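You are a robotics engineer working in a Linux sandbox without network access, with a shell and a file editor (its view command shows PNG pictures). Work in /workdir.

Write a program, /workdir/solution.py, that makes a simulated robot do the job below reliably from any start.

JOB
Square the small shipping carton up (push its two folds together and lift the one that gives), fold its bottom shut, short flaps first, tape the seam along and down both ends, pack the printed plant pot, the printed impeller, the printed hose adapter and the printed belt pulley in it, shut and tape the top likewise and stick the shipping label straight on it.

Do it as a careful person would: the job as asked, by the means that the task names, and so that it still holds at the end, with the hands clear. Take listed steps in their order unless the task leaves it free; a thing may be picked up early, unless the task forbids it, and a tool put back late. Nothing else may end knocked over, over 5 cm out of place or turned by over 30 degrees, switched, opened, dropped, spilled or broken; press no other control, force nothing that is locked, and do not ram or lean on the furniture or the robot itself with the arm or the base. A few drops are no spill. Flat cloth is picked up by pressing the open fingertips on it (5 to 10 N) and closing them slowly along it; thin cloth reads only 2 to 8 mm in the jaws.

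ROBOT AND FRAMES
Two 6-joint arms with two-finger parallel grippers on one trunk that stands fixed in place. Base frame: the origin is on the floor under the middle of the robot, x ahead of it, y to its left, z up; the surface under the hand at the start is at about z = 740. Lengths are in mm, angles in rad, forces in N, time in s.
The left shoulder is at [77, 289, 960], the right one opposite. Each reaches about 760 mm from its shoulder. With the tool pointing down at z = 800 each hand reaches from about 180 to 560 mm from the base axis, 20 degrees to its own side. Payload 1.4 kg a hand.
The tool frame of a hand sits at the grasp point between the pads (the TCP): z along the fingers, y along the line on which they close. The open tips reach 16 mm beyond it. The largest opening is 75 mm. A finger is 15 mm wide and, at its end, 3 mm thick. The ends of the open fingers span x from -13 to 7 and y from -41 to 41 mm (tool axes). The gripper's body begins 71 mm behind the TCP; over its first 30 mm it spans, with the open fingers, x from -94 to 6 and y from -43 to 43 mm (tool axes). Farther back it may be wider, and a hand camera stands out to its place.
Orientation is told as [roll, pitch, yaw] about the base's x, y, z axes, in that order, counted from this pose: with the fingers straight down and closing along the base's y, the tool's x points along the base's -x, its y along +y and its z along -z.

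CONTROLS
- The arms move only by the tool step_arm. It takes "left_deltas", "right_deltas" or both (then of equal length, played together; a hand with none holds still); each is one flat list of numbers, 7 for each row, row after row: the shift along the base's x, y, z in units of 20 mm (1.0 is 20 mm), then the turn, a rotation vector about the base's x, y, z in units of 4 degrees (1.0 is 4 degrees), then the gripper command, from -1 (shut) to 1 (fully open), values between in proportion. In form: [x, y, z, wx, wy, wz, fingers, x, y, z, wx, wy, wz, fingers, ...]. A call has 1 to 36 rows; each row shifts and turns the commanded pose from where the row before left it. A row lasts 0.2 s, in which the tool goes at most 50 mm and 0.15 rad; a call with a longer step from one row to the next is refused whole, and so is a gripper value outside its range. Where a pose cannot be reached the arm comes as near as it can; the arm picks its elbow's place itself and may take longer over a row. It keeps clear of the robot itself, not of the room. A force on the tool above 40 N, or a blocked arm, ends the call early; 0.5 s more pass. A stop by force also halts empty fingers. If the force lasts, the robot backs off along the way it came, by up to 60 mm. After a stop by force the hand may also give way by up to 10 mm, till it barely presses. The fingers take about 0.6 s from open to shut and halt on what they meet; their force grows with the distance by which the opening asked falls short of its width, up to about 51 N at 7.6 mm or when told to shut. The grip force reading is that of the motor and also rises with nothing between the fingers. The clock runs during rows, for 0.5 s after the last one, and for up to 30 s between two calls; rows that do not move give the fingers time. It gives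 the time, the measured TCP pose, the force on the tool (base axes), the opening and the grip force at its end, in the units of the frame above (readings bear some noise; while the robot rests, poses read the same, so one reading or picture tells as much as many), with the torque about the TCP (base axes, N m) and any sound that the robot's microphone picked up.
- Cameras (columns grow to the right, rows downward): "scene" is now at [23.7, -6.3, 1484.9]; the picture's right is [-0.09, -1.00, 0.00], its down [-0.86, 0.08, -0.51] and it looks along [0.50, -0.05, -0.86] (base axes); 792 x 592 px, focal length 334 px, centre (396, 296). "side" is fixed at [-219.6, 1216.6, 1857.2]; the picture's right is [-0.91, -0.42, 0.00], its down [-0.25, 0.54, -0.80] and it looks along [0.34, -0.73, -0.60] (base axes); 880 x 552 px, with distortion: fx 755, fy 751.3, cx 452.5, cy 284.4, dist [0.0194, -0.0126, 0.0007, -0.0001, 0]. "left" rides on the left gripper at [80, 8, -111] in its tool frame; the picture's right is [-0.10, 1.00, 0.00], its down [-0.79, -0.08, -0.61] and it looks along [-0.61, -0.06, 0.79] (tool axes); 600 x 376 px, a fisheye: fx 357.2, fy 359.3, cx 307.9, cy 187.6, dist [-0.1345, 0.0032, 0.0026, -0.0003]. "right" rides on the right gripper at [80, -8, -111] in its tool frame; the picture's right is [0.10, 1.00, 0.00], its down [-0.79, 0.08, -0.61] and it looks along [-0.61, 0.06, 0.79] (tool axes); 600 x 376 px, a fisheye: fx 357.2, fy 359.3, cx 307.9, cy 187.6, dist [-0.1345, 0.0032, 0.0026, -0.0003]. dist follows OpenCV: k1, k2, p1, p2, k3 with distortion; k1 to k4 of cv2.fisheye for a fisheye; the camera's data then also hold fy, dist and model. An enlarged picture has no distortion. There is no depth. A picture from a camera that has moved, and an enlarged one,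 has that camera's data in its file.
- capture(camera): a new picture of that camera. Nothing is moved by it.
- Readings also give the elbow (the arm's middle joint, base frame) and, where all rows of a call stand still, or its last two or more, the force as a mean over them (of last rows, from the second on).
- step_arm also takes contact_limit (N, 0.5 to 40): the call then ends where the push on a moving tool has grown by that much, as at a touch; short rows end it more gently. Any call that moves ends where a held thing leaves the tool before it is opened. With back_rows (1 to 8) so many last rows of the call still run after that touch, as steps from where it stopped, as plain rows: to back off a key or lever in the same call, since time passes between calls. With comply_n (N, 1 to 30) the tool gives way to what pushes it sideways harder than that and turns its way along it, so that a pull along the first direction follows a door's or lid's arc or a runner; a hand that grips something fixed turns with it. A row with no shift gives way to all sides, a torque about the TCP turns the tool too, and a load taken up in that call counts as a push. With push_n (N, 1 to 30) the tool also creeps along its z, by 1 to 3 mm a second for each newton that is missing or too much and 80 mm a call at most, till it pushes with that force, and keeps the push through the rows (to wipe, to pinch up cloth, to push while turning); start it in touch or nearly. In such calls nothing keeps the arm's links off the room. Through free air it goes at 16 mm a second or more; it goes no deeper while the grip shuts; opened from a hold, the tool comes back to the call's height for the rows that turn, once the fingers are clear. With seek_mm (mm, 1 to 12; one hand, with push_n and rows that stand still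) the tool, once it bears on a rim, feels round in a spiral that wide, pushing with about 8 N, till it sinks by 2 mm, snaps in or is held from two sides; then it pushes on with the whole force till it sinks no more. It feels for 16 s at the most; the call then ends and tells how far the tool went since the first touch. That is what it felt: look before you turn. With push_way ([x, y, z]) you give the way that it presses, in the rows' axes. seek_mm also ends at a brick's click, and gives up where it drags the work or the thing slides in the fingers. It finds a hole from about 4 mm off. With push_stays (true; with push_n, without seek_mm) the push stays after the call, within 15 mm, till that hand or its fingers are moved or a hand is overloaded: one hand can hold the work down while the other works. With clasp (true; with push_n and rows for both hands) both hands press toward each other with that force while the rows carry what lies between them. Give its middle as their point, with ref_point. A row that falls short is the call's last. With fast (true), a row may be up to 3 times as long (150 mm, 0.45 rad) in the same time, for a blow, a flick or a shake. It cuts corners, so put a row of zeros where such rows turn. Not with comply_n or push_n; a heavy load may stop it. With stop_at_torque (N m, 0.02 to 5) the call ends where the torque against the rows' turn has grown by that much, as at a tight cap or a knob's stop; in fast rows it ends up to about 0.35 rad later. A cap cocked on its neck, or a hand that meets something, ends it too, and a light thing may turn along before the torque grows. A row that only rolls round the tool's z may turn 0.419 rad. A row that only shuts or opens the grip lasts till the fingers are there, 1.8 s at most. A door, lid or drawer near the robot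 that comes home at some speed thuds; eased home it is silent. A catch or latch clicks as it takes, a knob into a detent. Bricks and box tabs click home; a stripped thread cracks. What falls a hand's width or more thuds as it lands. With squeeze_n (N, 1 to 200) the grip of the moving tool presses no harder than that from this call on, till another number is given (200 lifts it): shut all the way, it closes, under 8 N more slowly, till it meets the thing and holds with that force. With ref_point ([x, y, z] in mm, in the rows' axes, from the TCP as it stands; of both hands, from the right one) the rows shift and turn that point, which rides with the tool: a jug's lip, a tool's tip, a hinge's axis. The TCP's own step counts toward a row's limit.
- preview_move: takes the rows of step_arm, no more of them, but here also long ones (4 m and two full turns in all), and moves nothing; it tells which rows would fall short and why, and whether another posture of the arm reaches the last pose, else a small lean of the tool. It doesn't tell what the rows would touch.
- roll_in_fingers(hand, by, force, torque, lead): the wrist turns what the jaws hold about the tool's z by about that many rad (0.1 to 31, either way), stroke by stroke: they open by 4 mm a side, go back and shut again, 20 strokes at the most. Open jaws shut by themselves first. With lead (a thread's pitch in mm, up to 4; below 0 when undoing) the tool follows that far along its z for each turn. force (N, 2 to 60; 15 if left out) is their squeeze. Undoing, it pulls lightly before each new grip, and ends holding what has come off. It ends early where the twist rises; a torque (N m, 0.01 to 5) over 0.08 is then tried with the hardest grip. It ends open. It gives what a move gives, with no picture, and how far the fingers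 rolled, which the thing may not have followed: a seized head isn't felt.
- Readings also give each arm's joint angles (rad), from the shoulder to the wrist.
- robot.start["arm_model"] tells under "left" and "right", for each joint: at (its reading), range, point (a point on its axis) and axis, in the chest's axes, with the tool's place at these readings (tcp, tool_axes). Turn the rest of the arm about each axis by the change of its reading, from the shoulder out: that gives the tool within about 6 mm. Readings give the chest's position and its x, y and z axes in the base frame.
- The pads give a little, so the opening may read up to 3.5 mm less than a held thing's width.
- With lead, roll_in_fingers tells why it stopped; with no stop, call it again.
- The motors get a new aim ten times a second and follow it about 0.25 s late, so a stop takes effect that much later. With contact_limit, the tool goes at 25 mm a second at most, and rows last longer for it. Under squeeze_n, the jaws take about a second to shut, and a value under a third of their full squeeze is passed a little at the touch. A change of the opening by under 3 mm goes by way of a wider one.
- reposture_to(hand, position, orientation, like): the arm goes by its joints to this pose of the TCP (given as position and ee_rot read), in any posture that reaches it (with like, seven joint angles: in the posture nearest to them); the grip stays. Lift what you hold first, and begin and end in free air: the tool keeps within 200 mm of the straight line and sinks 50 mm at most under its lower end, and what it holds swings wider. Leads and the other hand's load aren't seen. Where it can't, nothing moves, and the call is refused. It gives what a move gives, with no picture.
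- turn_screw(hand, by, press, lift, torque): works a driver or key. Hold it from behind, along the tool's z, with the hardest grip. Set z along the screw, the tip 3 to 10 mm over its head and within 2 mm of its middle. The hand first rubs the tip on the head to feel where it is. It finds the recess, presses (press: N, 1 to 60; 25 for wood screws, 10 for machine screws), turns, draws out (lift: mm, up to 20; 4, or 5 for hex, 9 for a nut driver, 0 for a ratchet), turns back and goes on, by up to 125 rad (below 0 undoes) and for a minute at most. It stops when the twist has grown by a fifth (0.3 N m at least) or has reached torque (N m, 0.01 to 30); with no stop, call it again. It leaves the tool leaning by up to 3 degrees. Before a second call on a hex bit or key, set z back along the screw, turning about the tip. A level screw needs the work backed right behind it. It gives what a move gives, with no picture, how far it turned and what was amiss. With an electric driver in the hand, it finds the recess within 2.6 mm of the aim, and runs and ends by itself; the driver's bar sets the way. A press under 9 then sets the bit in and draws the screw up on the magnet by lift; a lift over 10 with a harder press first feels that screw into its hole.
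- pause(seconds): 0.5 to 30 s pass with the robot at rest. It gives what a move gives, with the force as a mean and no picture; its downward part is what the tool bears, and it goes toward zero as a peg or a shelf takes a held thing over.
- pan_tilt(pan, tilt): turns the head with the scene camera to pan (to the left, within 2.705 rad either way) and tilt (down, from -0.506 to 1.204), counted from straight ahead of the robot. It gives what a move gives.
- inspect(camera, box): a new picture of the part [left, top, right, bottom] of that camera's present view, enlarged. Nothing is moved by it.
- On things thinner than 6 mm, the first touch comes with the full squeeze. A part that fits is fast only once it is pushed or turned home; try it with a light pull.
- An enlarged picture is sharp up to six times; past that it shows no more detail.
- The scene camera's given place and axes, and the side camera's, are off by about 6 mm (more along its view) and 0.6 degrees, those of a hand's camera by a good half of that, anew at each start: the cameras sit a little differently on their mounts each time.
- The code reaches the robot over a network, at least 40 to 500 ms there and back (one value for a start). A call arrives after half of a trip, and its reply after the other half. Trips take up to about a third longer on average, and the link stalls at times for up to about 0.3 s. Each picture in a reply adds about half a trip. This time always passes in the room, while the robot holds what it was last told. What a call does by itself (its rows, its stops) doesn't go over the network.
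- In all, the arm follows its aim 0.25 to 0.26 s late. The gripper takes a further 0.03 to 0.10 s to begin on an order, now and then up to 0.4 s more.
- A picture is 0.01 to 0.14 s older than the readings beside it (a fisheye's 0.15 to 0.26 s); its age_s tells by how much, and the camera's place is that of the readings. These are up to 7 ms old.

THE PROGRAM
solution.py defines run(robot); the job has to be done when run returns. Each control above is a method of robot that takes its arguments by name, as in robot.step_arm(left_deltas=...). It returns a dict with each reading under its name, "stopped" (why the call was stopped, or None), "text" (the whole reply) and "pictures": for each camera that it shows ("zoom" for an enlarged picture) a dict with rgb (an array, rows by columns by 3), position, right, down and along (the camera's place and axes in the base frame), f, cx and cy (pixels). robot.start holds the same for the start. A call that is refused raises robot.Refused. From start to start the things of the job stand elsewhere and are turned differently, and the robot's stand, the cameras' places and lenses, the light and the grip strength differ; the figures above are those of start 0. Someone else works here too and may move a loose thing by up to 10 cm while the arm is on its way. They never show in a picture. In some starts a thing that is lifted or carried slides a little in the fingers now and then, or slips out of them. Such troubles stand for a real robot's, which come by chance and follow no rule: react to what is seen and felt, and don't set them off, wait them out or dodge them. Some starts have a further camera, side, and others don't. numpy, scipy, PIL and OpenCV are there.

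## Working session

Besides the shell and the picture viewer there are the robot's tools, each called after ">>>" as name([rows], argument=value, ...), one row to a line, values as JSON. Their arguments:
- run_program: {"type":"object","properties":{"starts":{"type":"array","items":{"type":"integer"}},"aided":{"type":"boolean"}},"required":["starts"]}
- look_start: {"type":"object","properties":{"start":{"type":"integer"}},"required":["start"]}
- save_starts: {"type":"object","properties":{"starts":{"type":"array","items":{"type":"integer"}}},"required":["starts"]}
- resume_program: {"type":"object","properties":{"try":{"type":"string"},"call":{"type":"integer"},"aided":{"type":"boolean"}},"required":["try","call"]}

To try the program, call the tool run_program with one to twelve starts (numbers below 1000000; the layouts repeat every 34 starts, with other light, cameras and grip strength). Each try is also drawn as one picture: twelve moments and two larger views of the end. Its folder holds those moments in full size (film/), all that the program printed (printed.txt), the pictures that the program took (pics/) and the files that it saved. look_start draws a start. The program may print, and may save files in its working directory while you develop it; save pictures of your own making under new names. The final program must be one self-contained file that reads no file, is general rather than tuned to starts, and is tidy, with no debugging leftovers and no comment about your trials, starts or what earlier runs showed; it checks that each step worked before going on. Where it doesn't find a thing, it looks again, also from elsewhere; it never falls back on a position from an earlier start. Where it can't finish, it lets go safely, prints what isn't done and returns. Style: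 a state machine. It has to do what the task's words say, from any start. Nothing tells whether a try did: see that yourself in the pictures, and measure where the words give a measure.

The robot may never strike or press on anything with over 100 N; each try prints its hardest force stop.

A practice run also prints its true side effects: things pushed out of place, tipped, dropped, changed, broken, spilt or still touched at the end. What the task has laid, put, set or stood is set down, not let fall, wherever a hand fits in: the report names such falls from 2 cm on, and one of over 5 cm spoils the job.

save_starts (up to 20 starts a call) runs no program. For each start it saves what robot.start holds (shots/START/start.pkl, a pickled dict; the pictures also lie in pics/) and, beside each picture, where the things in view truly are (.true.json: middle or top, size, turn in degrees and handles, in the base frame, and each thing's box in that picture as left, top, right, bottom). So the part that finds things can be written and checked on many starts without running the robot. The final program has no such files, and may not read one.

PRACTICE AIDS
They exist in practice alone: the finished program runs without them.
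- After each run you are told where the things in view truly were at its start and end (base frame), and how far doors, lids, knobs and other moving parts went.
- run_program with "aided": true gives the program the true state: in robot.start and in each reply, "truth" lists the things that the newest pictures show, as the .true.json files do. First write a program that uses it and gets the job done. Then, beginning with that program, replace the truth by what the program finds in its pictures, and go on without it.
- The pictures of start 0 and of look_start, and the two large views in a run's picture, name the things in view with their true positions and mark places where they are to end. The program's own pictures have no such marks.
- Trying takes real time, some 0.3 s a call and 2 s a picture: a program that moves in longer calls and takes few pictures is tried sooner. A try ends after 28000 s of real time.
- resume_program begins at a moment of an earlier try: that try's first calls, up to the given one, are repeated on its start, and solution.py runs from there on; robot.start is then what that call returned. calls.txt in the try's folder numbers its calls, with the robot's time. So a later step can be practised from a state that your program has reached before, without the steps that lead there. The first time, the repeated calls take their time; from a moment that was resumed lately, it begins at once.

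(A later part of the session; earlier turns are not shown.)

```bash
cd /workdir && wc -l src/*.py && cat src/30_arms.py
```

```text
   155 src/00_geometry.py
   137 src/10_things.py
   397 src/20_vision.py
   338 src/30_arms.py
   198 src/40_poses.py
   193 src/50_plan.py
   897 src/60_job.py
  2315 total
# ---------------------------------------------------------------- the arms

LOWEST = vec(-2.583, -1.536, .035, -1.536, .035, -2.059)
HIGHEST = vec(3.019, 2.059, 3.054, 1.536, 3.107, 2.059)
STIFFNESS = vec(80, 80, 80, 10, 10, 10)                     # N m per rad
MOST_LEAD = (40.0, 3.0)                                     # mm, and mm per N: an arm whose command leads by much more counts as blocked
UPPER_ARM, FOREARM, FOREARM_BEND = 264.0, math.hypot(245, 60), math.atan2(60, 245)
DOWN = np.diag([-1.0, 1.0, -1.0])
REST = np.radians([0, -30, 100, 35, 90, 0])
TIP = 16.0
SHUT, WIDE = 0.0, 75.0


class Aim(namedtuple("Aim", "position axes loads opening", defaults=((), None))):
    """Where the tool is to be, the (force, point) pairs that it is to exert there, and how far its fingers open."""

    @property
    def tip(self):
        return self.position + TIP * self.axes[:, 2]

    def shifted(self, shift):
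        return Aim(self.position + shift, self.axes, tuple((force, at + shift) for force, at in self.loads), self.opening)

    def back(self, distance):
        return self.free().shifted(-distance * self.axes[:, 2])

    def free(self):
        return self._replace(loads=())

    def pushing(self, force, at=None):
        return self._replace(loads=self.loads + ((force, self.tip if at is None else at),))

    def eased(self, share):
        return self._replace(loads=tuple((share * force, at) for force, at in self.loads))

    def opened(self, opening):
        return self._replace(opening=opening)


def fingertip(point, tool, opening=None):
    return Aim(point - TIP * tool[:, 2], tool, (), opening)


# What a hand carries, in the tool's frame: spheres round it, its weight and where that acts.
Burden = namedtuple("Burden", "spheres weight centre")


def joints(hand, aim):
    """The joint angles for an aim, and how far it lies inside the arm's reach, roughly in mm."""
    side, x, z = SIDE[hand], aim.axes[:, 0], aim.axes[:, 2]
    wrist = aim.position - 166.3 * z - 44 * x - (60, 300 * side, 960)
    swing = math.atan2(wrist[1], wrist[0])
    out = vec(math.cos(swing), math.sin(swing), 0)
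    yaw = math.asin(max(-1.0, min(1.0, z[1] * out[0] - z[0] * out[1])))
    pitch = (math.atan2(-z[2], z @ out) + math.pi / 2) % (2 * math.pi) - math.pi / 2
    ahead, up = wrist @ out - 20 - 74 * math.cos(pitch), wrist[2] + 74 * math.sin(pitch)
    span = math.hypot(ahead, up)
    bend = math.acos(max(-1.0, min(1.0, (span ** 2 - UPPER_ARM ** 2 - FOREARM ** 2) / (2 * UPPER_ARM * FOREARM))))
    shoulder = math.atan2(ahead, up) - math.atan2(FOREARM * math.sin(bend), UPPER_ARM + FOREARM * math.cos(bend))
    elbow = bend + FOREARM_BEND
    under = -math.sin(pitch) * out - math.cos(pitch) * Z
    roll = math.atan2(x @ cross(z, under), x @ under)
    q = vec(-side * swing, shoulder, elbow, pitch - shoulder - elbow + math.pi / 2, math.pi / 2 + side * yaw, -side * roll)
    return q, min(200 * min((q - LOWEST).min(), (HIGHEST - q).min()), UPPER_ARM + FOREARM - span)


def links(hand, q):
    """The tool's pose at joint angles, with a point on each joint's axis, those axes, and the forearm's start."""
    side = SIDE[hand]
    out = vec(math.cos(q[0]), -side * math.sin(q[0]), 0)
    left = vec(-out[1], out[0], 0)
    fore, pitch = q[1] + q[2] - math.pi / 2, q[1] + q[2] + q[3] - math.pi / 2
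    base = vec(60, 300 * side, 960)
    shoulder = base + 20 * out
    elbow = shoulder + UPPER_ARM * (math.sin(q[1]) * out + math.cos(q[1]) * Z)
    forward, over = math.cos(fore) * out - math.sin(fore) * Z, math.sin(fore) * out + math.cos(fore) * Z
    knuckle = elbow + 245 * forward + 60 * over
    straight, up = math.cos(pitch) * out - math.sin(pitch) * Z, math.sin(pitch) * out + math.cos(pitch) * Z
    wrist = knuckle + 74 * straight
    yaw, roll = side * (q[4] - math.pi / 2), -side * q[5]
    z = math.cos(yaw) * straight + math.sin(yaw) * left
    y = math.cos(yaw) * left - math.sin(yaw) * straight
    x, y = math.sin(roll) * y - math.cos(roll) * up, math.cos(roll) * y + math.sin(roll) * up
    tool = Aim(wrist + 166.3 * z + 44 * x, np.column_stack([x, y, z]))
    points, turns = vec(base, shoulder, elbow, knuckle, wrist, wrist), vec(-side * Z, left, left, left, side * up, -side * z)
    return tool, points, turns, elbow + 50 * forward + 60 * over


def hand_spheres(opening):
    fingers = [(x, side * (opening / 2 + y), z, r) for side in (1, -1) for x, y, z, r in
               ((-3, 0, 8, 8), (-12, 2, -12, 13), (-8, 8, -45, 15), (-40, 11, -42, 15), (-72, 12, -58, 17))]
    return np.vstack([beads((-44, 0, -166), (-44, 0, -105), 32, 3), beads((10, 0, -110), (62, 0, -112), 10, 4), [(80, 0, -113, 22)],
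                      [(x, y, -86, 23) for x in (-75, -44, -12) for y in (-24, 24)], fingers])


def arm_spheres(hand, q, opening=SHUT, burden=None):
    """Spheres round an arm, from the shoulder out, its hand and what that carries."""
    tool, (_, shoulder, elbow, knuckle, wrist, _), turns, forearm = links(hand, q)
    share = np.arange(6)[:, None] / 5
    centres = np.vstack([shoulder + share[1:] * (elbow - shoulder), forearm + share * (knuckle - forearm),
                         (knuckle + wrist) / 2, wrist, wrist + 50 * SIDE[hand] * turns[4]])
    held = HAND_SPHERES[round(opening / 5)]
    held = held.copy() if burden is None else np.vstack([held, burden.spheres])
    held[:, :3] = tool.position + held[:, :3] @ tool.axes.T
    return np.vstack([np.column_stack([centres, ARM_RADII]), held])


ARM_RADII = vec([36, 36, 36, 40, 42] + [38] * 6 + [40, 33, 34])
HAND_SPHERES = [hand_spheres(opening) for opening in range(0, 80, 5)]


def within_reach(hand, aim):
    """The aim, leaning about its fingertips as far as the wrist's range asks for."""
    for _ in range(5):
        q = joints(hand, aim)[0]
        excess = q[3] - np.clip(q[3], LOWEST[3] + .025, HIGHEST[3] - .025)
        if abs(excess) < .003:
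            break
        axes = rot(links(hand, q)[2][3], -.5 * math.degrees(excess)) @ aim.axes
        aim = aim._replace(position=aim.tip - TIP * axes[:, 2], axes=axes)
    return aim


def command_for(hand, aim, burden=None, limited=True):
    """The pose to command so that the soft joints, giving way to the loads, bring the tool to the aim."""
    loads = aim.loads + (((burden.weight * Z, aim.position + aim.axes @ burden.centre),) if burden else ())
    if not loads:
        return aim
    q = joints(hand, aim)[0]
    nominal, points, turns, _ = links(hand, q)
    give = sum((np.cross(at - points, force) * turns).sum(1) for force, at in loads) / 1000 / STIFFNESS
    excess = norm(links(hand, q + give)[0].position - nominal.position) - MOST_LEAD[1] * norm(sum(force for force, _ in loads))
    bent = links(hand, q + give * (MOST_LEAD[0] / max(excess, MOST_LEAD[0]) if limited else 1))[0]
    return Aim(aim.position + bent.position - nominal.position, bent.axes)


def find_route(start, goal, room, wanted=28):
    """Joint angles that lead from start to goal, by two growing trees; room(q) is the clearance there."""
    ends = [(q, room(q) - 3) for q in (start, goal)]

    def is_free(a, b):
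        count = math.ceil(np.abs(b - a).max() / .045) + 1
        for share in sorted(np.linspace(0, 1, count), key=lambda s: abs(s - .5)):
            q = a + share * (b - a)
            if room(q) < min(wanted, *(spare + 60 * np.abs(q - end).max() for end, spare in ends)):
                return False
        return True

    if is_free(start, goal):
        return [goal]
    random = np.random.default_rng()
    trees = [[[start]], [[goal]]]
    for attempt in range(1500):
        grown, other = trees[attempt % 2], trees[1 - attempt % 2]
        target = start + random.random() * (goal - start) + random.normal(size=6) * .6 * min(1.5, .4 + attempt / 100) - vec(0, .3, 0, 0, 0, 0)
        target = np.clip(target, LOWEST + vec(1.2, .4, .5, .1, .3, .05), HIGHEST - vec(1.6, .3, .4, .1, .3, .05))
        branch = min(grown, key=lambda path: norm(path[-1] - target))
        target = branch[-1] + (target - branch[-1]) * min(1, .7 / norm(target - branch[-1]))
        if not is_free(branch[-1], target):
            continue
        grown.append(branch + [target])
        meeting = min(other, key=lambda path: norm(path[-1] - target))
        if is_free(target, meeting[-1]):
            path = (grown[-1] + meeting[::-1])[::1 if attempt % 2 == 0 else -1]
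            short = [start]
            while len(path) > 1:
                path = path[next(i for i in range(len(path) - 1, 0, -1) if i == 1 or is_free(path[0], path[i])):]
                short.append(path[0])
            return short[1:]
    return None


class Arms:
    """Moves the two arms and keeps track of what they were last told."""

    def __init__(self, robot):
        self.robot = robot
        self.reading = robot.start
        self.burden = dict.fromkeys(HANDS)
        self.opening = {hand: self.width(hand) for hand in HANDS}
        self.aim = {hand: self.pose(hand) for hand in HANDS}
        self.command = dict(self.aim)
        self.sounds = []

    def pose(self, hand):
        return Aim(vec(self.reading[hand + "_position"]), Rotation.from_euler("xyz", self.reading[hand + "_ee_rot"]).as_matrix() @ DOWN)

    def width(self, hand):
        return float(self.reading[hand + "_gripper_width"])

    def spheres(self, hand):
        return arm_spheres(hand, joints(hand, self.pose(hand))[0], max(0, min(WIDE, self.width(hand))), self.burden[hand])

    def note(self, reply):
        self.reading = reply
        self.sounds += [line for line in reply["text"].splitlines() if line.startswith("heard")]

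    def heard(self, sound):
        return any(sound in line for line in self.sounds)

    def pause(self, seconds):
        self.note(self.robot.pause(seconds=seconds))

    def move(self, speed=25, turn=7, squeeze=None, again=True, **ways):
        """Plays aims (one or a list for each hand) together, at so many mm and degrees a row at the most."""
        ways = {hand: way if isinstance(way, list) else [way] for hand, way in ways.items()}
        rows = {hand: [] for hand in ways}
        for aims in zip(*ways.values()):
            deltas = {}
            for hand, aim in zip(ways, aims):
                before, after = self.command[hand], within_reach(hand, command_for(hand, aim, self.burden[hand]))
                deltas[hand] = (after.position - before.position, turn_between(before.axes, after.axes))
                self.aim[hand], self.command[hand] = aim, after
                self.opening[hand] = self.opening[hand] if aim.opening is None else aim.opening
            count = max(1, *(math.ceil(max(norm(shift) / speed, norm(angle) / turn)) for shift, angle in deltas.values()))
            for hand, (shift, angle) in deltas.items():
                rows[hand] += [[*shift / count / 20, *angle / count / 4, self.opening[hand] / WIDE * 2 - 1]] * count
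        try:
            self.play(rows, **({"squeeze_n": squeeze} if squeeze else {}))
        except Trouble as trouble:      # friction may hide a push, so that a pressing arm counts as blocked
            if not again or "blocked" not in str(trouble) or not any(way[-1].loads for way in ways.values()) or len(rows[hand]) > 36:
                raise
            self.move(8, 4, again=False, **{hand: way[-1].eased(.85) for hand, way in ways.items()})

    def play(self, rows, **options):
        for first in range(0, len(next(iter(rows.values()))), 36):
            try:
                self.note(self.robot.step_arm(**{hand + "_deltas": [float(v) for row in rows[hand][first:first + 36] for v in row]
                                                 for hand in rows}, **options))
                fault = self.reading["stopped"] or ("out of reach" in self.reading["text"] and "a pose was out of reach")
            except self.robot.Refused as refusal:
                fault = str(refusal)
            if fault:
                for hand in rows:
                    self.aim[hand] = self.command[hand] = self.pose(hand)
                raise Trouble(f"the move ended early: {fault}")

    def bear(self, hand, aim):
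        """Presses with the shut fingers harder than a plain move may: the arm creeps on by itself. It needs a resync afterwards."""
        full, first = command_for(hand, aim, limited=False), aim
        for _ in range(3):              # the creep only shifts the command, so the tool starts as much steeper as it will then give way
            tool = full.axes @ command_for(hand, first).axes.T @ first.axes
            first = aim._replace(position=aim.tip - TIP * tool[:, 2], axes=tool)
        self.move(8, 4, **{hand: [aim.eased(.15), first]})
        creep = full.position - self.command[hand].position
        if norm(creep) > 10:
            self.play({hand: [[0] * 6 + [-1]] * 24}, push_n=float(sum(force for force, _ in aim.loads) @ unit(creep)), push_way=unit(creep).tolist())
            self.aim[hand], self.command[hand] = aim, full

    def fingers(self, hand, opening, squeeze=200):
        """Opens or shuts the fingers and gives their width."""
        self.move(squeeze=squeeze, **{hand: self.aim[hand].opened(opening)})
        return self.width(hand)

    def beyond(self, hand, aim, point=None):
        """How far a point that rides with the tool, by default its tip, is from where the aim puts it."""
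        point, pose = aim.tip if point is None else point, self.pose(hand)
        return pose.position + pose.axes @ aim.axes.T @ (point - aim.position) - point

    def touch(self, most=30, **feelers):
        """Feels along a way from an aim, for each hand (aim, way[, point]), till the tool bears on something.

        The command leads by 10 mm, and a tool that does not follow it is in touch. Gives how far along the way that is.
        """
        depths = dict.fromkeys(feelers, 0.0)
        for _ in range(16):
            self.move(6, **{hand: aim.free().shifted((depths[hand] + 10) * way) for hand, (aim, way, *_) in feelers.items()})
            found = {hand: self.beyond(hand, aim, *point) @ way for hand, (aim, way, *point) in feelers.items()}
            if all(abs(found[hand] - depths[hand]) < 2.5 for hand in feelers):
                return found
            if max(found.values()) > most:
                break
            depths = found
        raise Trouble("nothing was felt where it should be")

    def settle(self, hand):
        """Takes out what the tool, in free air, has come to rest off its aim."""
        aim = self.aim[hand]
        error = aim.position - self.pose(hand).position
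        if norm(error) > 2:
            self.move(**{hand: aim.shifted(.8 * error)})

    def resync(self, hand):
        """Tells the arm its command afresh and in full, since a stop leaves it open what it was last told."""
        command = self.command[hand]
        with suppress(self.robot.Refused):
            self.note(self.robot.reposture_to(hand=hand, position=command.position.tolist(), like=list(self.reading[hand + "_joint angles"]),
                                              orientation=Rotation.from_matrix(command.axes @ DOWN).as_euler("xyz").tolist()))

    def travel(self, obstacles, speed=36, **goals):
        """Brings hands to their aims through free air, round the obstacles and each other."""
        here = {hand: joints(hand, self.pose(hand))[0] for hand in HANDS}
        ways = {}
        for hand, goal in goals.items():
            q, spare = joints(hand, within_reach(hand, goal))
            if spare < 0:
                raise Trouble(f"the {hand} hand cannot reach {goal.position.round()}")
            other = OTHER[hand]
            beside = arm_spheres(other, here[other], self.opening[other], self.burden[other])

            def room(angles):
                spheres = arm_spheres(hand, angles, WIDE if goal.opening else self.opening[hand], self.burden[hand])
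                wrist = spheres[12]
                return min(clearance(spheres, obstacles + TRUNK), separation(spheres, beside) - 20,
                           math.hypot(wrist[0] - 60, wrist[1] - 300 * SIDE[hand]) - 70 if wrist[0] > 0 else -1)

            route = find_route(np.clip(here[hand], LOWEST, HIGHEST), q, room)
            if route is None:
                raise Trouble(f"no way found for the {hand} arm")
            ways[hand], here[hand] = self.spread(hand, [here[hand]] + route, speed), q
        if len(ways) == 2:
            count = max(map(len, ways.values()))
            both = {hand: way + way[-1:] * (count - len(way)) for hand, way in ways.items()}
            shapes = [[arm_spheres(hand, q, WIDE, self.burden[hand]) for q in both[hand]] for hand in HANDS]
            turns = [both] if min(map(separation, *shapes)) > 50 else [{hand: way} for hand, way in ways.items()]
        else:
            turns = [ways]
        for together in turns:
            self.move(48, 8.4, **{hand: [links(hand, q)[0].opened(goals[hand].opening) for q in way[:-1]] + [goals[hand]]
                                  for hand, way in together.items()})

    @staticmethod
    def spread(hand, route, speed):
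        """One set of joint angles a row along a route, slower at its corners and ends."""
        rows = []
        for a, b in zip(route, route[1:]):
            poses = [links(hand, q)[0] for q in np.linspace(a, b, 9)]
            count = 8 * max(max(norm(p.position - o.position) / speed, norm(turn_between(o.axes, p.axes)) / (speed / 4.7))
                            for o, p in zip(poses, poses[1:]))
            pace = np.r_[.5, np.ones(max(0, math.ceil(count - 1))), .5]
            rows += [a + share * (b - a) for share in np.cumsum(pace) / pace.sum()]
        return rows


def rest_aim(hand):
    return links(hand, REST)[0]
```

```bash
cd /workdir && cat src/60_job.py
```

```text
# ---------------------------------------------------------------- the job

STEPS = ("square the carton up", "fold its bottom shut", "tape its bottom", "pack the parts", "fold its top shut", "tape its top",
         "put the tape gun back", "stick the label on")
MOST_VISITS = {"make_room": 8, "align": 10, "stand_up": 10, "turn_over": 10, "pack": 14, "recover": 16}          # 5 for any other state

CLASP = 5.5                             # the force with which the hands hold the carton between them

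Carried = namedtuple("Carried", "hand part spot tilt")


def together(aims_of, values):
    """Lists of aims for both hands, one for each value."""
    return {hand: [aims_of(hand, value) for value in values] for hand in HANDS}


class Job:
    """The state machine. A state does one step and returns the name of the next one."""

    def __init__(self, robot):
        self.arms = Arms(robot)
        self.eyes = Eyes(robot, self.arms)
        self.scene = Scene()
        self.plan = self.gun_home = None
        self.state = self.retry = "survey"
        self.visits = Counter()
        self.undone = list(STEPS)
        self.top = UPSIDE_DOWN          # the height of the face that is being shut
        self.hold = None                # how the left hand holds the long flaps down
        self.grip = None                # how the right hand holds the gun
        self.carried = None             # the part that a hand holds
        self.skew = None                # how the left hand holds the label
        self.fallen_in = None           # a part that left the hand over the carton
        self.packed = []

    def run(self):
        while self.state != "done":
            self.step()
        print("Not done: " + "; ".join(self.undone) if self.undone else "The job is done.")

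    def step(self):
        """Runs one state. After trouble the job recovers and goes on at self.retry, by default that same state."""
        state = self.state
        self.visits[state, self.top] += 1
        if self.visits[state, self.top] > MOST_VISITS.get(state, 5):
            state = "give_up"
        if state != "recover":
            self.retry = state
        try:
            self.state = getattr(self, state)()
        except Trouble as trouble:
            print(f"{state}: {trouble}")
            self.state = "recover"

    def finished(self, step):
        self.undone = [other for other in self.undone if other != step]

    # ------------------------------------------------------------ when something goes wrong

    def recover(self):
        self.let_go()
        for part in PARTS if self.plan else ():
            if part not in self.scene.parts and part not in self.packed:
                self.look_for_lost(part)
        return self.retry

    def give_up(self):
        """Leaves the hands free and the gun where it was found."""
        self.hold = None
        for tidy_up in (self.let_go, self.return_label, self.let_go) + (self.return_gun, self.let_go) * 2 * bool(self.gun_home):
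            with suppress(Trouble):
                tidy_up()
        return "done"

    def return_label(self):
        if self.skew is not None:
            over = label_aim(Spot(*self.scene.feeder.at(20)[:2], self.scene.feeder.yaw), LABEL_HEIGHT + 20, self.skew, 35)
            self.travel(left=over.shifted(70 * Z))
            self.arms.move(8, left=over)
            self.skew = self.arms.burden["left"] = None

    def let_go(self):
        """Draws the hands back, puts down what they still hold and brings them to rest."""
        arms = self.arms
        arms.pause(1.5)
        if self.grip and arms.width("right") < 10:
            self.grip = arms.burden["right"] = None
        if self.carried and arms.width(self.carried.hand) < 10:
            self.fallen_in = self.carried.part if self.over_carton(arms.pose(self.carried.hand).tip, 10) else None
            arms.burden[self.carried.hand] = self.carried = None
        if self.skew is not None and arms.width("left") < .12:
            self.skew = arms.burden["left"] = None
        hands = ("right",) if self.hold else HANDS
        if self.hold:
            arms.move(8, left=self.hold)
        for hand in hands:
            with suppress(Trouble):
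                self.draw_back(hand)
        for hand in sorted(hands, key=lambda hand: bool(arms.burden[hand])):
            with suppress(Trouble):
                self.rest(hand)
            arms.resync(hand)
        if self.grip:
            self.lay_gun(self.plan.parking)
        if self.carried:
            self.stand_part(self.carried.spot)
        self.rest(*hands)

    def draw_back(self, hand):
        """Frees the fingers of a sheet that they pinch, or lifts the hand off the work and out of the carton."""
        arms, here = self.arms, self.arms.pose(hand)
        if norm(here.position - rest_aim(hand).position) < 40:
            return
        if not arms.burden[hand] and arms.opening[hand] == SHUT and .12 < arms.width(hand) < 6:
            arms.move(8, **{hand: here})
            arms.fingers(hand, 22)
            arms.move(15, **{hand: here.back(70)})
        else:
            rim = TABLE + self.scene.carton_size[1][2] if self.over_carton(here.tip, -5) else TABLE
            arms.move(12, **{hand: [here.back(10), here.back(10).shifted(max(45, rim + 35 - here.tip[2]) * Z)]})

    def look_for_lost(self, part):
        """A part that has left the hand is on the table, or in the carton if it was over that."""
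        try:
            self.look_for_part(part)
        except Trouble:
            if part != self.fallen_in:
                raise
        if self.retry == "pack" and (part not in self.scene.parts or self.over_carton(self.scene.parts[part].origin, 20)):
            self.scene.parts.pop(part, None)
            self.packed.append(part)

    def over_carton(self, point, margin):
        carton = self.scene.carton
        return carton is not None and (np.abs((point - carton.origin) @ carton.axes)[:2] < vec(END, FLANK) + margin).all()

    # ------------------------------------------------------------ moving and looking

    def travel(self, without=None, speed=36, **goals):
        if clearance(Sweep(goals.items()).spheres, self.scene.fixed_boxes()) < -6:
            raise Trouble("something stands where the hand is to go")
        table = [table_box(self.scene.bench)] if self.scene.bench else []
        self.arms.travel(self.scene.boxes(without) + table, speed, **goals)

    def rest(self, *hands):
        self.travel(**{hand: rest_aim(hand) for hand in hands})

    def search(self, what, finder):
        """Looks for a thing from straight ahead, then with the head turned, then from the resting hands."""
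        found = finder(self.eyes.overview())
        for pan in () if found else (-.45, .45, 0):
            view = self.eyes.view(self.eyes.picture(pan, 1.05))
            found = found or finder(view)
        for hand in HANDS:
            if not found and not self.arms.burden[hand] and self.arms.pose(hand).position[2] > 1150:
                found = finder(self.eyes.from_hand(hand))
        if not found:
            raise Trouble(f"the {what} was not found")
        return found

    def look_for_gun(self):
        rough = self.search("tape gun", lambda view: find_gun(view, self.scene.bench))
        self.scene.gun = find_gun(self.eyes.close_up(rough.at(0, 0, 30), 260), self.scene.bench) or rough

    def without_gun(self, view):
        """Strikes the gun out of a view, since it has the colours of the carton and of a part."""
        view.hide([box.corners() for box in gun_boxes(self.scene.gun)] if self.scene.gun else [])
        return view

    def look_for_part(self, part, view=None):
        def finder(view):
            return find_part(self.without_gun(view), part, self.scene.bench)

        self.scene.parts[part] = view and finder(view) or self.search(part.name, finder)

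    def look_for_label(self):
        bench = self.scene.bench
        label = find_label(self.eyes.close_up(bench.at(270, 150, 60), 330), bench) or self.search("label", lambda view: find_label(view, bench))
        self.scene.feeder = Spot(*label.at(-LABEL_AHEAD)[:2], label.yaw)
        return label

    def carton_view(self, height=80):
        """A close-up of the carton, with other things of its colours struck out."""
        view = self.eyes.close_up(self.scene.carton.at(0, 0, height), 320)
        view.hide(board_pictures(self.scene.board, 16) if self.scene.board else [])
        return self.without_gun(view)

    def look_at_carton(self, shape, *extra, least=.75):
        """Updates the carton's spot and gives the shape's extra values."""
        view = self.carton_view()
        spot, values, quality = fit_carton(view, self.scene.carton, shape, extra)
        if quality < .88 or spot.off(self.scene.carton)[0] > 20:
            spot, values, quality = max((spot, values, quality), fit_carton(view, self.scene.carton, shape, extra, 100), key=lambda fit: fit[2])
        if quality < least:
            raise Trouble("the carton does not look as it should")
        self.scene.carton = spot
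        return values

    # ------------------------------------------------------------ getting ready

    def survey(self):
        scene = self.scene
        self.travel(**{hand: rest_aim(hand).opened(SHUT) for hand in HANDS})
        view = self.eyes.calibrate()
        scene.bench = find_bench(view) or self.search("table", find_bench)
        scene.carton = find_flat(view, scene.bench) or self.search("carton", lambda other: find_flat(other, scene.bench))
        self.look_for_gun()
        self.look_for_label()
        for part in PARTS:
            self.look_for_part(part, view)
        view.hide([scene.carton.put(corners(FLAT_LOW, FLAT_HIGH))])
        scene.board = find_board(view, scene.bench)
        self.plan = Plan(scene)
        return "make_room"

    def make_room(self):
        """Sets aside the parts that stand where the work is to be done."""
        for part in PARTS:
            self.set_aside(part)
        return "fetch_gun"

    def set_aside(self, part):
        """Moves a part to a better spot, if it needs one."""
        hand, spot = self.plan.better_spot(part)
        if spot:
            self.pick(hand, part, TILTS)
            self.stand_part(spot)
            self.rest(hand)

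    def stand_part(self, spot):
        """Stands the part that is carried on the table."""
        hand, part, _, tilt = self.carried
        way, _, _ = best_grasp(hand, part, spot, (tilt,), self.scene.boxes())
        self.travel(**{hand: part_aim(part, spot, way, tilt, 60)})
        self.set_down(hand, part_aim(part, spot, way, tilt, 10))
        self.scene.parts[part] = spot
        self.arms.move(**{hand: part_aim(part, spot, way, tilt, 75)})

    def reach_round(self, hand, aim_of, spot, refine, thing):
        """Brings the open fingers round a thing, by the hand's camera and by the feel of the table.

        aim_of(spot) is the grip on it. Gives that grip as it turned out, or None where the thing is not at the spot.
        """
        arms = self.arms
        self.travel(**{hand: aim_of(spot).shifted(66 * Z)})
        seen = refine(self.eyes.from_hand(hand), spot, None)
        if seen and 15 < seen.off(spot)[0] < 45:
            spot = seen
            self.travel(thing, **{hand: aim_of(spot).shifted(66 * Z)})
            seen = refine(self.eyes.from_hand(hand), spot, None)
        if not seen or seen.off(spot)[0] > 15:
            return None
        spot = Spot(*(spot.origin + .6 * (seen.origin - spot.origin - arms.beyond(hand, arms.aim[hand])))[:2], spot.yaw)
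        height = 14
        for _ in range(2):              # a touch well above the table may be a finger that has landed on the thing
            grip = aim_of(spot)
            low = grip.shifted((TABLE + height + 12 - grip.tip[2]) * Z)
            arms.move(12, **{hand: [low.shifted(22 * Z), low]})
            height += 12 - arms.touch(height + 40, **{hand: (low, -Z)})[hand] - 7 * abs(grip.axes[2, 0])
            arms.move(**{hand: grip.shifted((height + 5) * Z)})
            spot = seen = refine(self.eyes.from_hand(hand), seen, height)
            if not seen or norm(aim_of(seen).tip - grip.tip) > 25:
                arms.move(15, **{hand: low.shifted(50 * Z)})
                return None
            if height < 10:
                break
        grip = aim_of(seen).shifted((height + 3) * Z)
        arms.move(8, **{hand: grip})
        arms.settle(hand)
        return grip

    def pick(self, hand, part, tilts):
        """Picks a part up, with the tool leaning by one of the tilts."""
        arms, scene, spot = self.arms, self.scene, self.scene.parts[part]
        way, tilt, _ = best_grasp(hand, part, spot, tilts, scene.boxes(part))
        try:
            grip = self.reach_round(hand, lambda at: part_aim(part, at, way, tilt, opening=WIDE), spot,
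                                    lambda view, at, height: refine_part(view, part, at, height), part)
        finally:
            del scene.parts[part]
        if not grip:
            raise Trouble(f"the {part.name} was not under the hand")
        self.carried, arms.burden[hand] = Carried(hand, part, spot, tilt), part_burden(part, tilt)
        arms.fingers(hand, SHUT, 22)
        arms.move(15, **{hand: grip.shifted(70 * Z).opened(SHUT)})
        self.check_carried()

    def check_carried(self):
        if self.arms.width(self.carried.hand) < 10:
            raise Trouble(f"the {self.carried.part.name} is not in the hand")

    def set_down(self, hand, aim):
        """Lowers a part from just above till it stands, and lets go."""
        arms = self.arms
        arms.move(12, **{hand: aim.shifted(8 * Z)})
        depth = arms.touch(**{hand: (aim, -Z)})[hand]
        arms.move(**{hand: aim.shifted((1 - depth) * Z)})
        self.check_carried()
        self.carried = arms.burden[hand] = None
        arms.fingers(hand, min(WIDE, arms.width(hand) + 12))

    def fetch_gun(self):
        """Lays the gun down near by, turned so that it can be taken up the way in which it works."""
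        self.look_for_gun()
        self.carry_gun(self.plan.parking)
        return "align"

    def carry_gun(self, spot):
        self.take_gun(best_gun_grip([self.scene.gun, spot], self.scene.boxes("gun")))
        self.lay_gun(spot)
        self.rest("right")

    def take_gun(self, grip):
        arms, scene = self.arms, self.scene
        aim = self.reach_round("right", lambda spot: gun_grip_aim(spot, grip, 0, 60), scene.gun, refine_gun, "gun")
        if not aim:
            raise Trouble("the tape gun was not under the hand")
        if not 17 < arms.fingers("right", SHUT) < 27:
            arms.fingers("right", 60)
            raise Trouble("the tape gun was not gripped")
        self.gun_home = self.gun_home or scene.gun
        self.grip, arms.burden["right"], scene.gun = grip, gun_burden(grip), None
        arms.move(10, right=aim.shifted(75 * Z).opened(SHUT))

    def lay_gun(self, spot):
< truncated lines 326-603 >
        arms.pause(4)
        free = most - 31
        arms.move(8, 4, left=[pinch_aim(carton, top, most - 16, 0, 3), pinch_aim(carton, top, free)])
        arms.fingers("left", 22)
        arms.move(15, left=pinch_aim(carton, top, free).back(75))
        return self.hold_long_flaps(free - 8)

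    def fold_near_flap(self, folding, carton, far):
        """Where a short flap that has risen again is in the near flap's way, the carton goes back to have that folded."""
        arms = self.arms
        for angles in (range(0, 51, 10), range(60, 91, 10)):
            arms.move(8, 4, **together(folding, angles))
            if norm(arms.beyond("right", arms.aim["right"])) > 21:
                self.retry = "crease_short_flaps"
                arms.move(12, left=pinch_aim(carton, self.top, far), right=arms.pose("right").back(50))
                self.rest("right")
                self.draw_carton(carton, self.plan.square_on.turned(5, self.plan.square_on.origin), far)
                raise Trouble("the near flap did not go down")

    def hold_long_flaps(self, far):
        """Presses the far flap down from an angle; the left fingers then span the seam, and relieve the right hand."""
        arms, carton, top = self.arms, self.scene.carton, self.top
        self.scene.carton_size = (vec(-END, -FLANK, 0), vec(END, FLANK, top + 60))
        over = straddle_aim(carton, top, far, 8)
        self.travel(left=over.shifted(45 * Z))
        arms.move(12, left=over)
        arms.move(6, left=[straddle_aim(carton, top, angle, 0, np.interp(angle, (far, 90), (1, 7))) for angle in steps(far, 90, 9)])
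        off = near_flap_aim(carton, top, 90)
        arms.move(8, left=straddle_aim(carton, top).pushing(-20 * Z), right=off.shifted(4 * Z))
        if not -16 < arms.beyond("left", arms.aim["left"])[2] < 14:
            raise Trouble("the long flaps did not go down")
        arms.move(right=off.shifted(12 * Z).back(60))
        self.scene.carton_size, self.hold = (vec(-END, -FLANK, 0), vec(END, FLANK, top)), arms.aim["left"]
        self.rest("right")
        self.finished("fold its bottom shut" if top == UPSIDE_DOWN else "fold its top shut")
        return "tape"

    def refold_long_flaps(self):
        """Presses the long flaps down again after the hands have had to let go of them."""
        far, = self.look_at_carton(lambda angle: standing_shape(self.top, (90, 90, 70, angle)), 60)
        if far < 28:
            return "fold_long_flaps"
        self.scene.carton_size = (vec(-END, -FLANK, 0), vec(END, FLANK, self.top + 60))
        self.travel(right=near_flap_aim(self.scene.carton, self.top, 20, 40))
        self.arms.move(8, 4, right=[near_flap_aim(self.scene.carton, self.top, angle, 0, angle / 18) for angle in range(20, 91, 10)])
        return self.hold_long_flaps(min(far, 70) - 8)

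    def look_at_shut_carton(self):
        self.look_at_carton(lambda: standing_shape(self.top))
        return self.scene.carton

    def tape(self):
        """Rolls the tape up the right end, along the seam and down the left end. If it snaps on the way, a second strip follows."""
        arms, top = self.arms, self.top
        carton = self.look_at_shut_carton()
        t, hold = carton.along, self.hold
        self.look_for_gun()
        self.take_gun(REVERSED_GRIP)
        grip = self.grip

        def roller(along, up, pitch, force=0 * Z):
            return roller_aim(carton, grip, along, top + up, pitch, force)

        def roller_error():
            return arms.beyond("right", arms.aim["right"], arms.aim["right"].loads[0][1])

        def correct(shift):
            nonlocal grip
            grip = grip._replace(position=grip.position + shift @ arms.aim["right"].axes @ grip.axes.T)

        def press(force, stages, pull=0, slant=0, **left):
            """Rolls from stage to stage, and takes the place where the roller bears at each as its true one."""
            for stage in stages:
                for _ in range(2):
                    arms.move(6, 4, right=roller(*stage, force + pull), **left)
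                    error = roller_error() @ unit(force)
                    correct(error * (unit(force) + slant))
                    if abs(error) < 6:
                        break
                if abs(error) > 14:
                    raise Trouble("the roller did not bear on the carton")

        self.travel(speed=26, right=roller(-165, -8, -15))
        arms.pause(.5)
        view = self.eyes.close_up(carton.at(-175, 0, top + 60), 220)
        grip = refine_grip(view, arms.pose("right"), grip)
        sight = carton.at(-165, 0, top) - view.position         # the roller's place along this line is left for the wall to tell
        arms.move(10, right=[roller(-160, -50, -15), roller(-140, -56, -15)])
        arms.sounds.clear()
        press(9 * t, [(-125, -56, -15), (-125, -21, -15)], slant=.7 * (sight / (sight @ t) - t), left=hold.pushing(-2 * t))
        arms.move(6, right=roller(-135, -21, -15), left=hold)
        arms.move(8, right=[roller(-135, 19, -15), roller(-104, 19, -15)])
        for _ in range(2):
            if roller_error() @ t < -9:         # the roller hangs low and has met the corner
                correct(13 * Z)
                arms.move(6, right=roller(-104, 19, -15))
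        press(-12 * Z, [(-104, 12, -15), (-41, 12, -15)])
        if not arms.heard("rip"):
            raise Trouble("no tape came off the roll")
        self.hold, self.retry = None, "refold_long_flaps"
        arms.move(10, left=[hold.free(), hold.free().shifted(68 * Z + 40 * t)])
        self.rest("left")
        press(-12 * Z, [(25, 12, 5), (65, 12, 28), (99, 12, 48)])
        pitch = 48 + top / 10
        arms.move(8, right=[roller(99, 12, 48), roller(101, 28, 50), roller(138, 24, 55), roller(140, -15, pitch)])
        self.travel(left=steady_aim(carton, top + 12).back(30))
        depth = arms.touch(left=(steady_aim(carton, top + 3), -Z))["left"]
        steady = steady_aim(carton, top + 3 - depth, 18)
        arms.bear("left", steady)
        press(-8 * t, [(125, -15, pitch), (125, -58, pitch - 5)], -2 * Z)
        self.retry = "refold_long_flaps" if arms.heard("snap") else "check_tape"
        arms.move(6, right=roller(141, -50, pitch - 5))
        arms.move(12, left=[steady.free(), steady.shifted(12 * Z).back(40)])
        self.rest("left")
        arms.resync("left")
        arms.move(10, right=[roller(150, -20, 50), roller(160, 60, 35)])
        self.lay_gun(self.plan.parking)
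        self.rest("right")
        return self.retry

    def check_tape(self):
        self.retry = "refold_long_flaps"
        carton = self.look_at_shut_carton()
        if taped_share(self.carton_view(), carton, self.top) < .8:
            raise Trouble("the tape does not cover the seam")
        self.finished("tape its bottom" if self.top == UPSIDE_DOWN else "tape its top")
        return "turn_over" if self.top == UPSIDE_DOWN else "return_gun"

    def turn_over(self):
        """Brings the carton round to where both hands can take it, and turns it by quarters till it is open at the top."""
        scene, goal = self.scene, self.plan.square_on
        scene.carton, name = find_posture(self.carton_view(), scene.carton, 168, 168)
        low, high, quarter = POSTURES[name]
        scene.carton_size, shape = (low, high), [corners(low, high)]
        self.look_at_carton(lambda: shape)
        if name == "open":
            self.top = UPRIGHT
            return "spread_long_flaps"
        if scene.carton.off(goal)[0] > 40 or scene.carton.off(goal)[1] > 12:
            self.slide(goal, slide_aim, high[2], shape)
        else:
            self.carry_carton(quarter, shape)
            self.unclasp()
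        return "turn_over"

    # ------------------------------------------------------------ packing

    def spread(self, long, short):
        """Folds the long or the short top flaps outward; the short ones stand at an angle to begin with."""
        arms = self.arms
        shape, _, _ = self.face_open_carton(short)
        carton = self.scene.carton

        def spreading(hand, stage):
            return spread_aim(hand, carton, long, *stage)

        self.travel(**{hand: spreading(hand, (0, 22, 0, 120)) for hand in HANDS})
        self.check_carton(shape)
        arms.move(12, **together(spreading, [(0, 22)]))
        arms.move(8, **together(spreading, [(angle, 0, (1.5 if long else 1) * (.8 + angle / 12)) for angle in (0, 12, 24, 33 if long else 36)]))
        arms.pause(4)
        arms.move(12, **together(spreading, [(20,), (5,), (0, 10, 0, 120)]))
        self.scene.carton_size = (vec(-END - 20, -FLANK - 12, 0), vec(END + 20, FLANK + 12, UPRIGHT + FLAP))
        self.rest(*HANDS)

    def spread_long_flaps(self):
        """Long flaps that lean inward would catch the short ones."""
        self.spread(True, -SPREAD if self.packed else 0)
        return "pack" if self.packed else "spread_short_flaps"

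    def spread_short_flaps(self):
        """This lets the hands in."""
        self.spread(False, 0)
        return "pack"

    def pack(self):
        """Stands the next part on the carton's floor."""
        arms, part = self.arms, next((part for part in PARTS if part not in self.packed), None)
        if not part:
            self.finished("pack the parts")
            return "crease_short_flaps"
        hand, slot = part.hand, SLOTS[part]
        shape, near, far = self.face_open_carton(-SPREAD)
        carton = self.scene.carton
        if best_grasp(hand, part, self.scene.parts[part], (slot.tilt,), self.scene.boxes(part))[2] > 500:
            self.set_aside(part)
        self.pick(hand, part, (slot.tilt,))
        middle = FLAP * (sin(near) - sin(far)) / 2
        way_in = [slot_aim(part, carton, slot.entry, middle, height) for height in (200, 120, 75)]
        self.travel(speed=28, **{hand: way_in[0]})
        arms.settle(hand)
        self.check_carton(shape)
        self.check_carried()
        arms.move(12, **{hand: way_in[1:] + [slot_aim(part, carton, slot.entry, 0, slot.height + 8), slot_aim(part, carton, slot.along, slot.across, slot.height)]})
        self.set_down(hand, slot_aim(part, carton, slot.along, slot.across, 10))
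        self.packed.append(part)
        clear = [slot_aim(part, carton, slot.along, .85 * slot.across, 42), slot_aim(part, carton, slot.entry, .3 * slot.across, 66)]
        arms.move(15, **{hand: clear + way_in[::-1]})
        self.rest(hand)
        return "pack"

    # ------------------------------------------------------------ finishing

    def return_gun(self):
        self.look_for_gun()
        distance, angle = self.scene.gun.off(self.gun_home or self.scene.gun)
        if distance < 22 and angle < 14:
            self.finished("put the tape gun back")
            return "fetch_label"
        self.carry_gun(self.gun_home)
        return "return_gun"

    def fetch_label(self):
        """Pinches the label's free end and peels it off its feeder."""
        arms, label = self.arms, self.look_for_label()
        skew, tilt = best_label_grip(label, self.scene.boxes("feeder"))
        for depth in (16, 23, 30):
            grip = label_aim(label, LABEL_HEIGHT, skew, tilt, depth)
            self.travel(left=grip.back(depth + 28).opened(36))
            arms.settle("left")
            arms.move(8, left=arms.aim["left"].shifted((depth + 28) * grip.axes[:, 2]))
            if arms.fingers("left", SHUT) > .15:
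                break
            arms.fingers("left", 36)
            arms.move(10, left=grip.back(depth + 28))
        else:
            raise Trouble("the label was not gripped")
        arms.move(6, left=[grip.shifted(back * label.along + up * Z) for back, up in ((18, 8), (60, 32), (85, 85))])
        self.skew, self.retry, arms.burden["left"] = skew, "stick_label", label_burden(skew)
        arms.move(12, left=grip.shifted(85 * label.along + 130 * Z))
        return "stick_label"

    def stick_label(self):
        """Checks how the label hangs, lays it on the carton, and presses it on from its far end as the left hand lets go."""
        if self.skew is None:
            return "fetch_label"
        arms, carton, skew = self.arms, self.look_at_shut_carton(), self.skew

        def holding(spot, height, back=0, tilt=35):
            return label_aim(Spot(*spot.at(back)[:2], spot.yaw), UPRIGHT + height, skew, tilt)

        shown = Spot(*self.eyes.camera.on_level(self.eyes.camera.pixels(carton.at(0, 0, UPRIGHT)), TABLE + UPRIGHT + 65)[:2], carton.yaw)
        self.travel(speed=22, left=holding(shown, 85, 0, 5))
        self.check_carton(standing_shape(UPRIGHT))
        seen = refine_label(self.eyes.close_up(carton.at(0, 0, UPRIGHT), 170), carton, shown, 86, 5)
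        if not seen:
            raise Trouble("the label is not in the hand")
        goal = label_goal(carton)
        askew = wrap(seen.yaw - shown.yaw)
        held = Spot(*(goal.origin + shown.origin - seen.origin)[:2], goal.yaw).turned(np.clip(askew, -1.5, 1.5) - askew, goal.origin)
        arms.move(10, 4, left=[holding(held, 110, 0, 20), holding(held, 100)])
        arms.move(5, left=holding(held, 19))
        self.skew, arms.burden["left"], self.retry = None, None, "smooth_label"
        label = self.look_at_label() or goal
        with suppress(Trouble):
            self.travel(right=smoothing_aim(label, -38, UPRIGHT + 40))
            self.smooth(label, -38, 8)
        arms.fingers("left", 8)
        arms.move(4, left=[holding(held, *stage) for stage in ((21, 12), (33, 22, 40), (48, 32, 45), (68, 42, 50), (103, 50, 55))])
        self.rest("left")
        arms.move(10, right=[arms.aim["right"].free(), arms.aim["right"].free().shifted(35 * Z)])
        return "smooth_label"

    def look_at_label(self):
        carton = self.scene.carton
        return refine_label(self.eyes.close_up(carton.at(0, 0, UPRIGHT), 170), carton, label_goal(carton))

    def smooth_label(self):
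        arms = self.arms
        self.rest("right")
        self.look_at_carton(lambda: standing_shape(UPRIGHT), least=.6)
        label = self.look_at_label()
        if not label:
            raise Trouble("the label is not on the carton")
        self.travel(right=smoothing_aim(label, 0, UPRIGHT + 35))
        for along in (0, 38):
            arms.move(10, right=smoothing_aim(label, along, UPRIGHT + 30))
            self.smooth(label, along, 7)
            arms.move(10, right=[arms.aim["right"].free(), arms.aim["right"].free().shifted(35 * Z)])
        self.rest("right")
        label = self.look_at_label()
        if not label:
            raise Trouble("the label did not stay on the carton")
        if label.off(self.scene.carton)[1] < 8:
            self.finished("stick the label on")
        return "done"

    def smooth(self, label, along, force):
        height = UPRIGHT + 4 - self.arms.touch(right=(smoothing_aim(label, along, UPRIGHT + 4), -Z))["right"]
        self.arms.move(8, right=smoothing_aim(label, along, height, force))


def run(robot):
    Job(robot).run()
```

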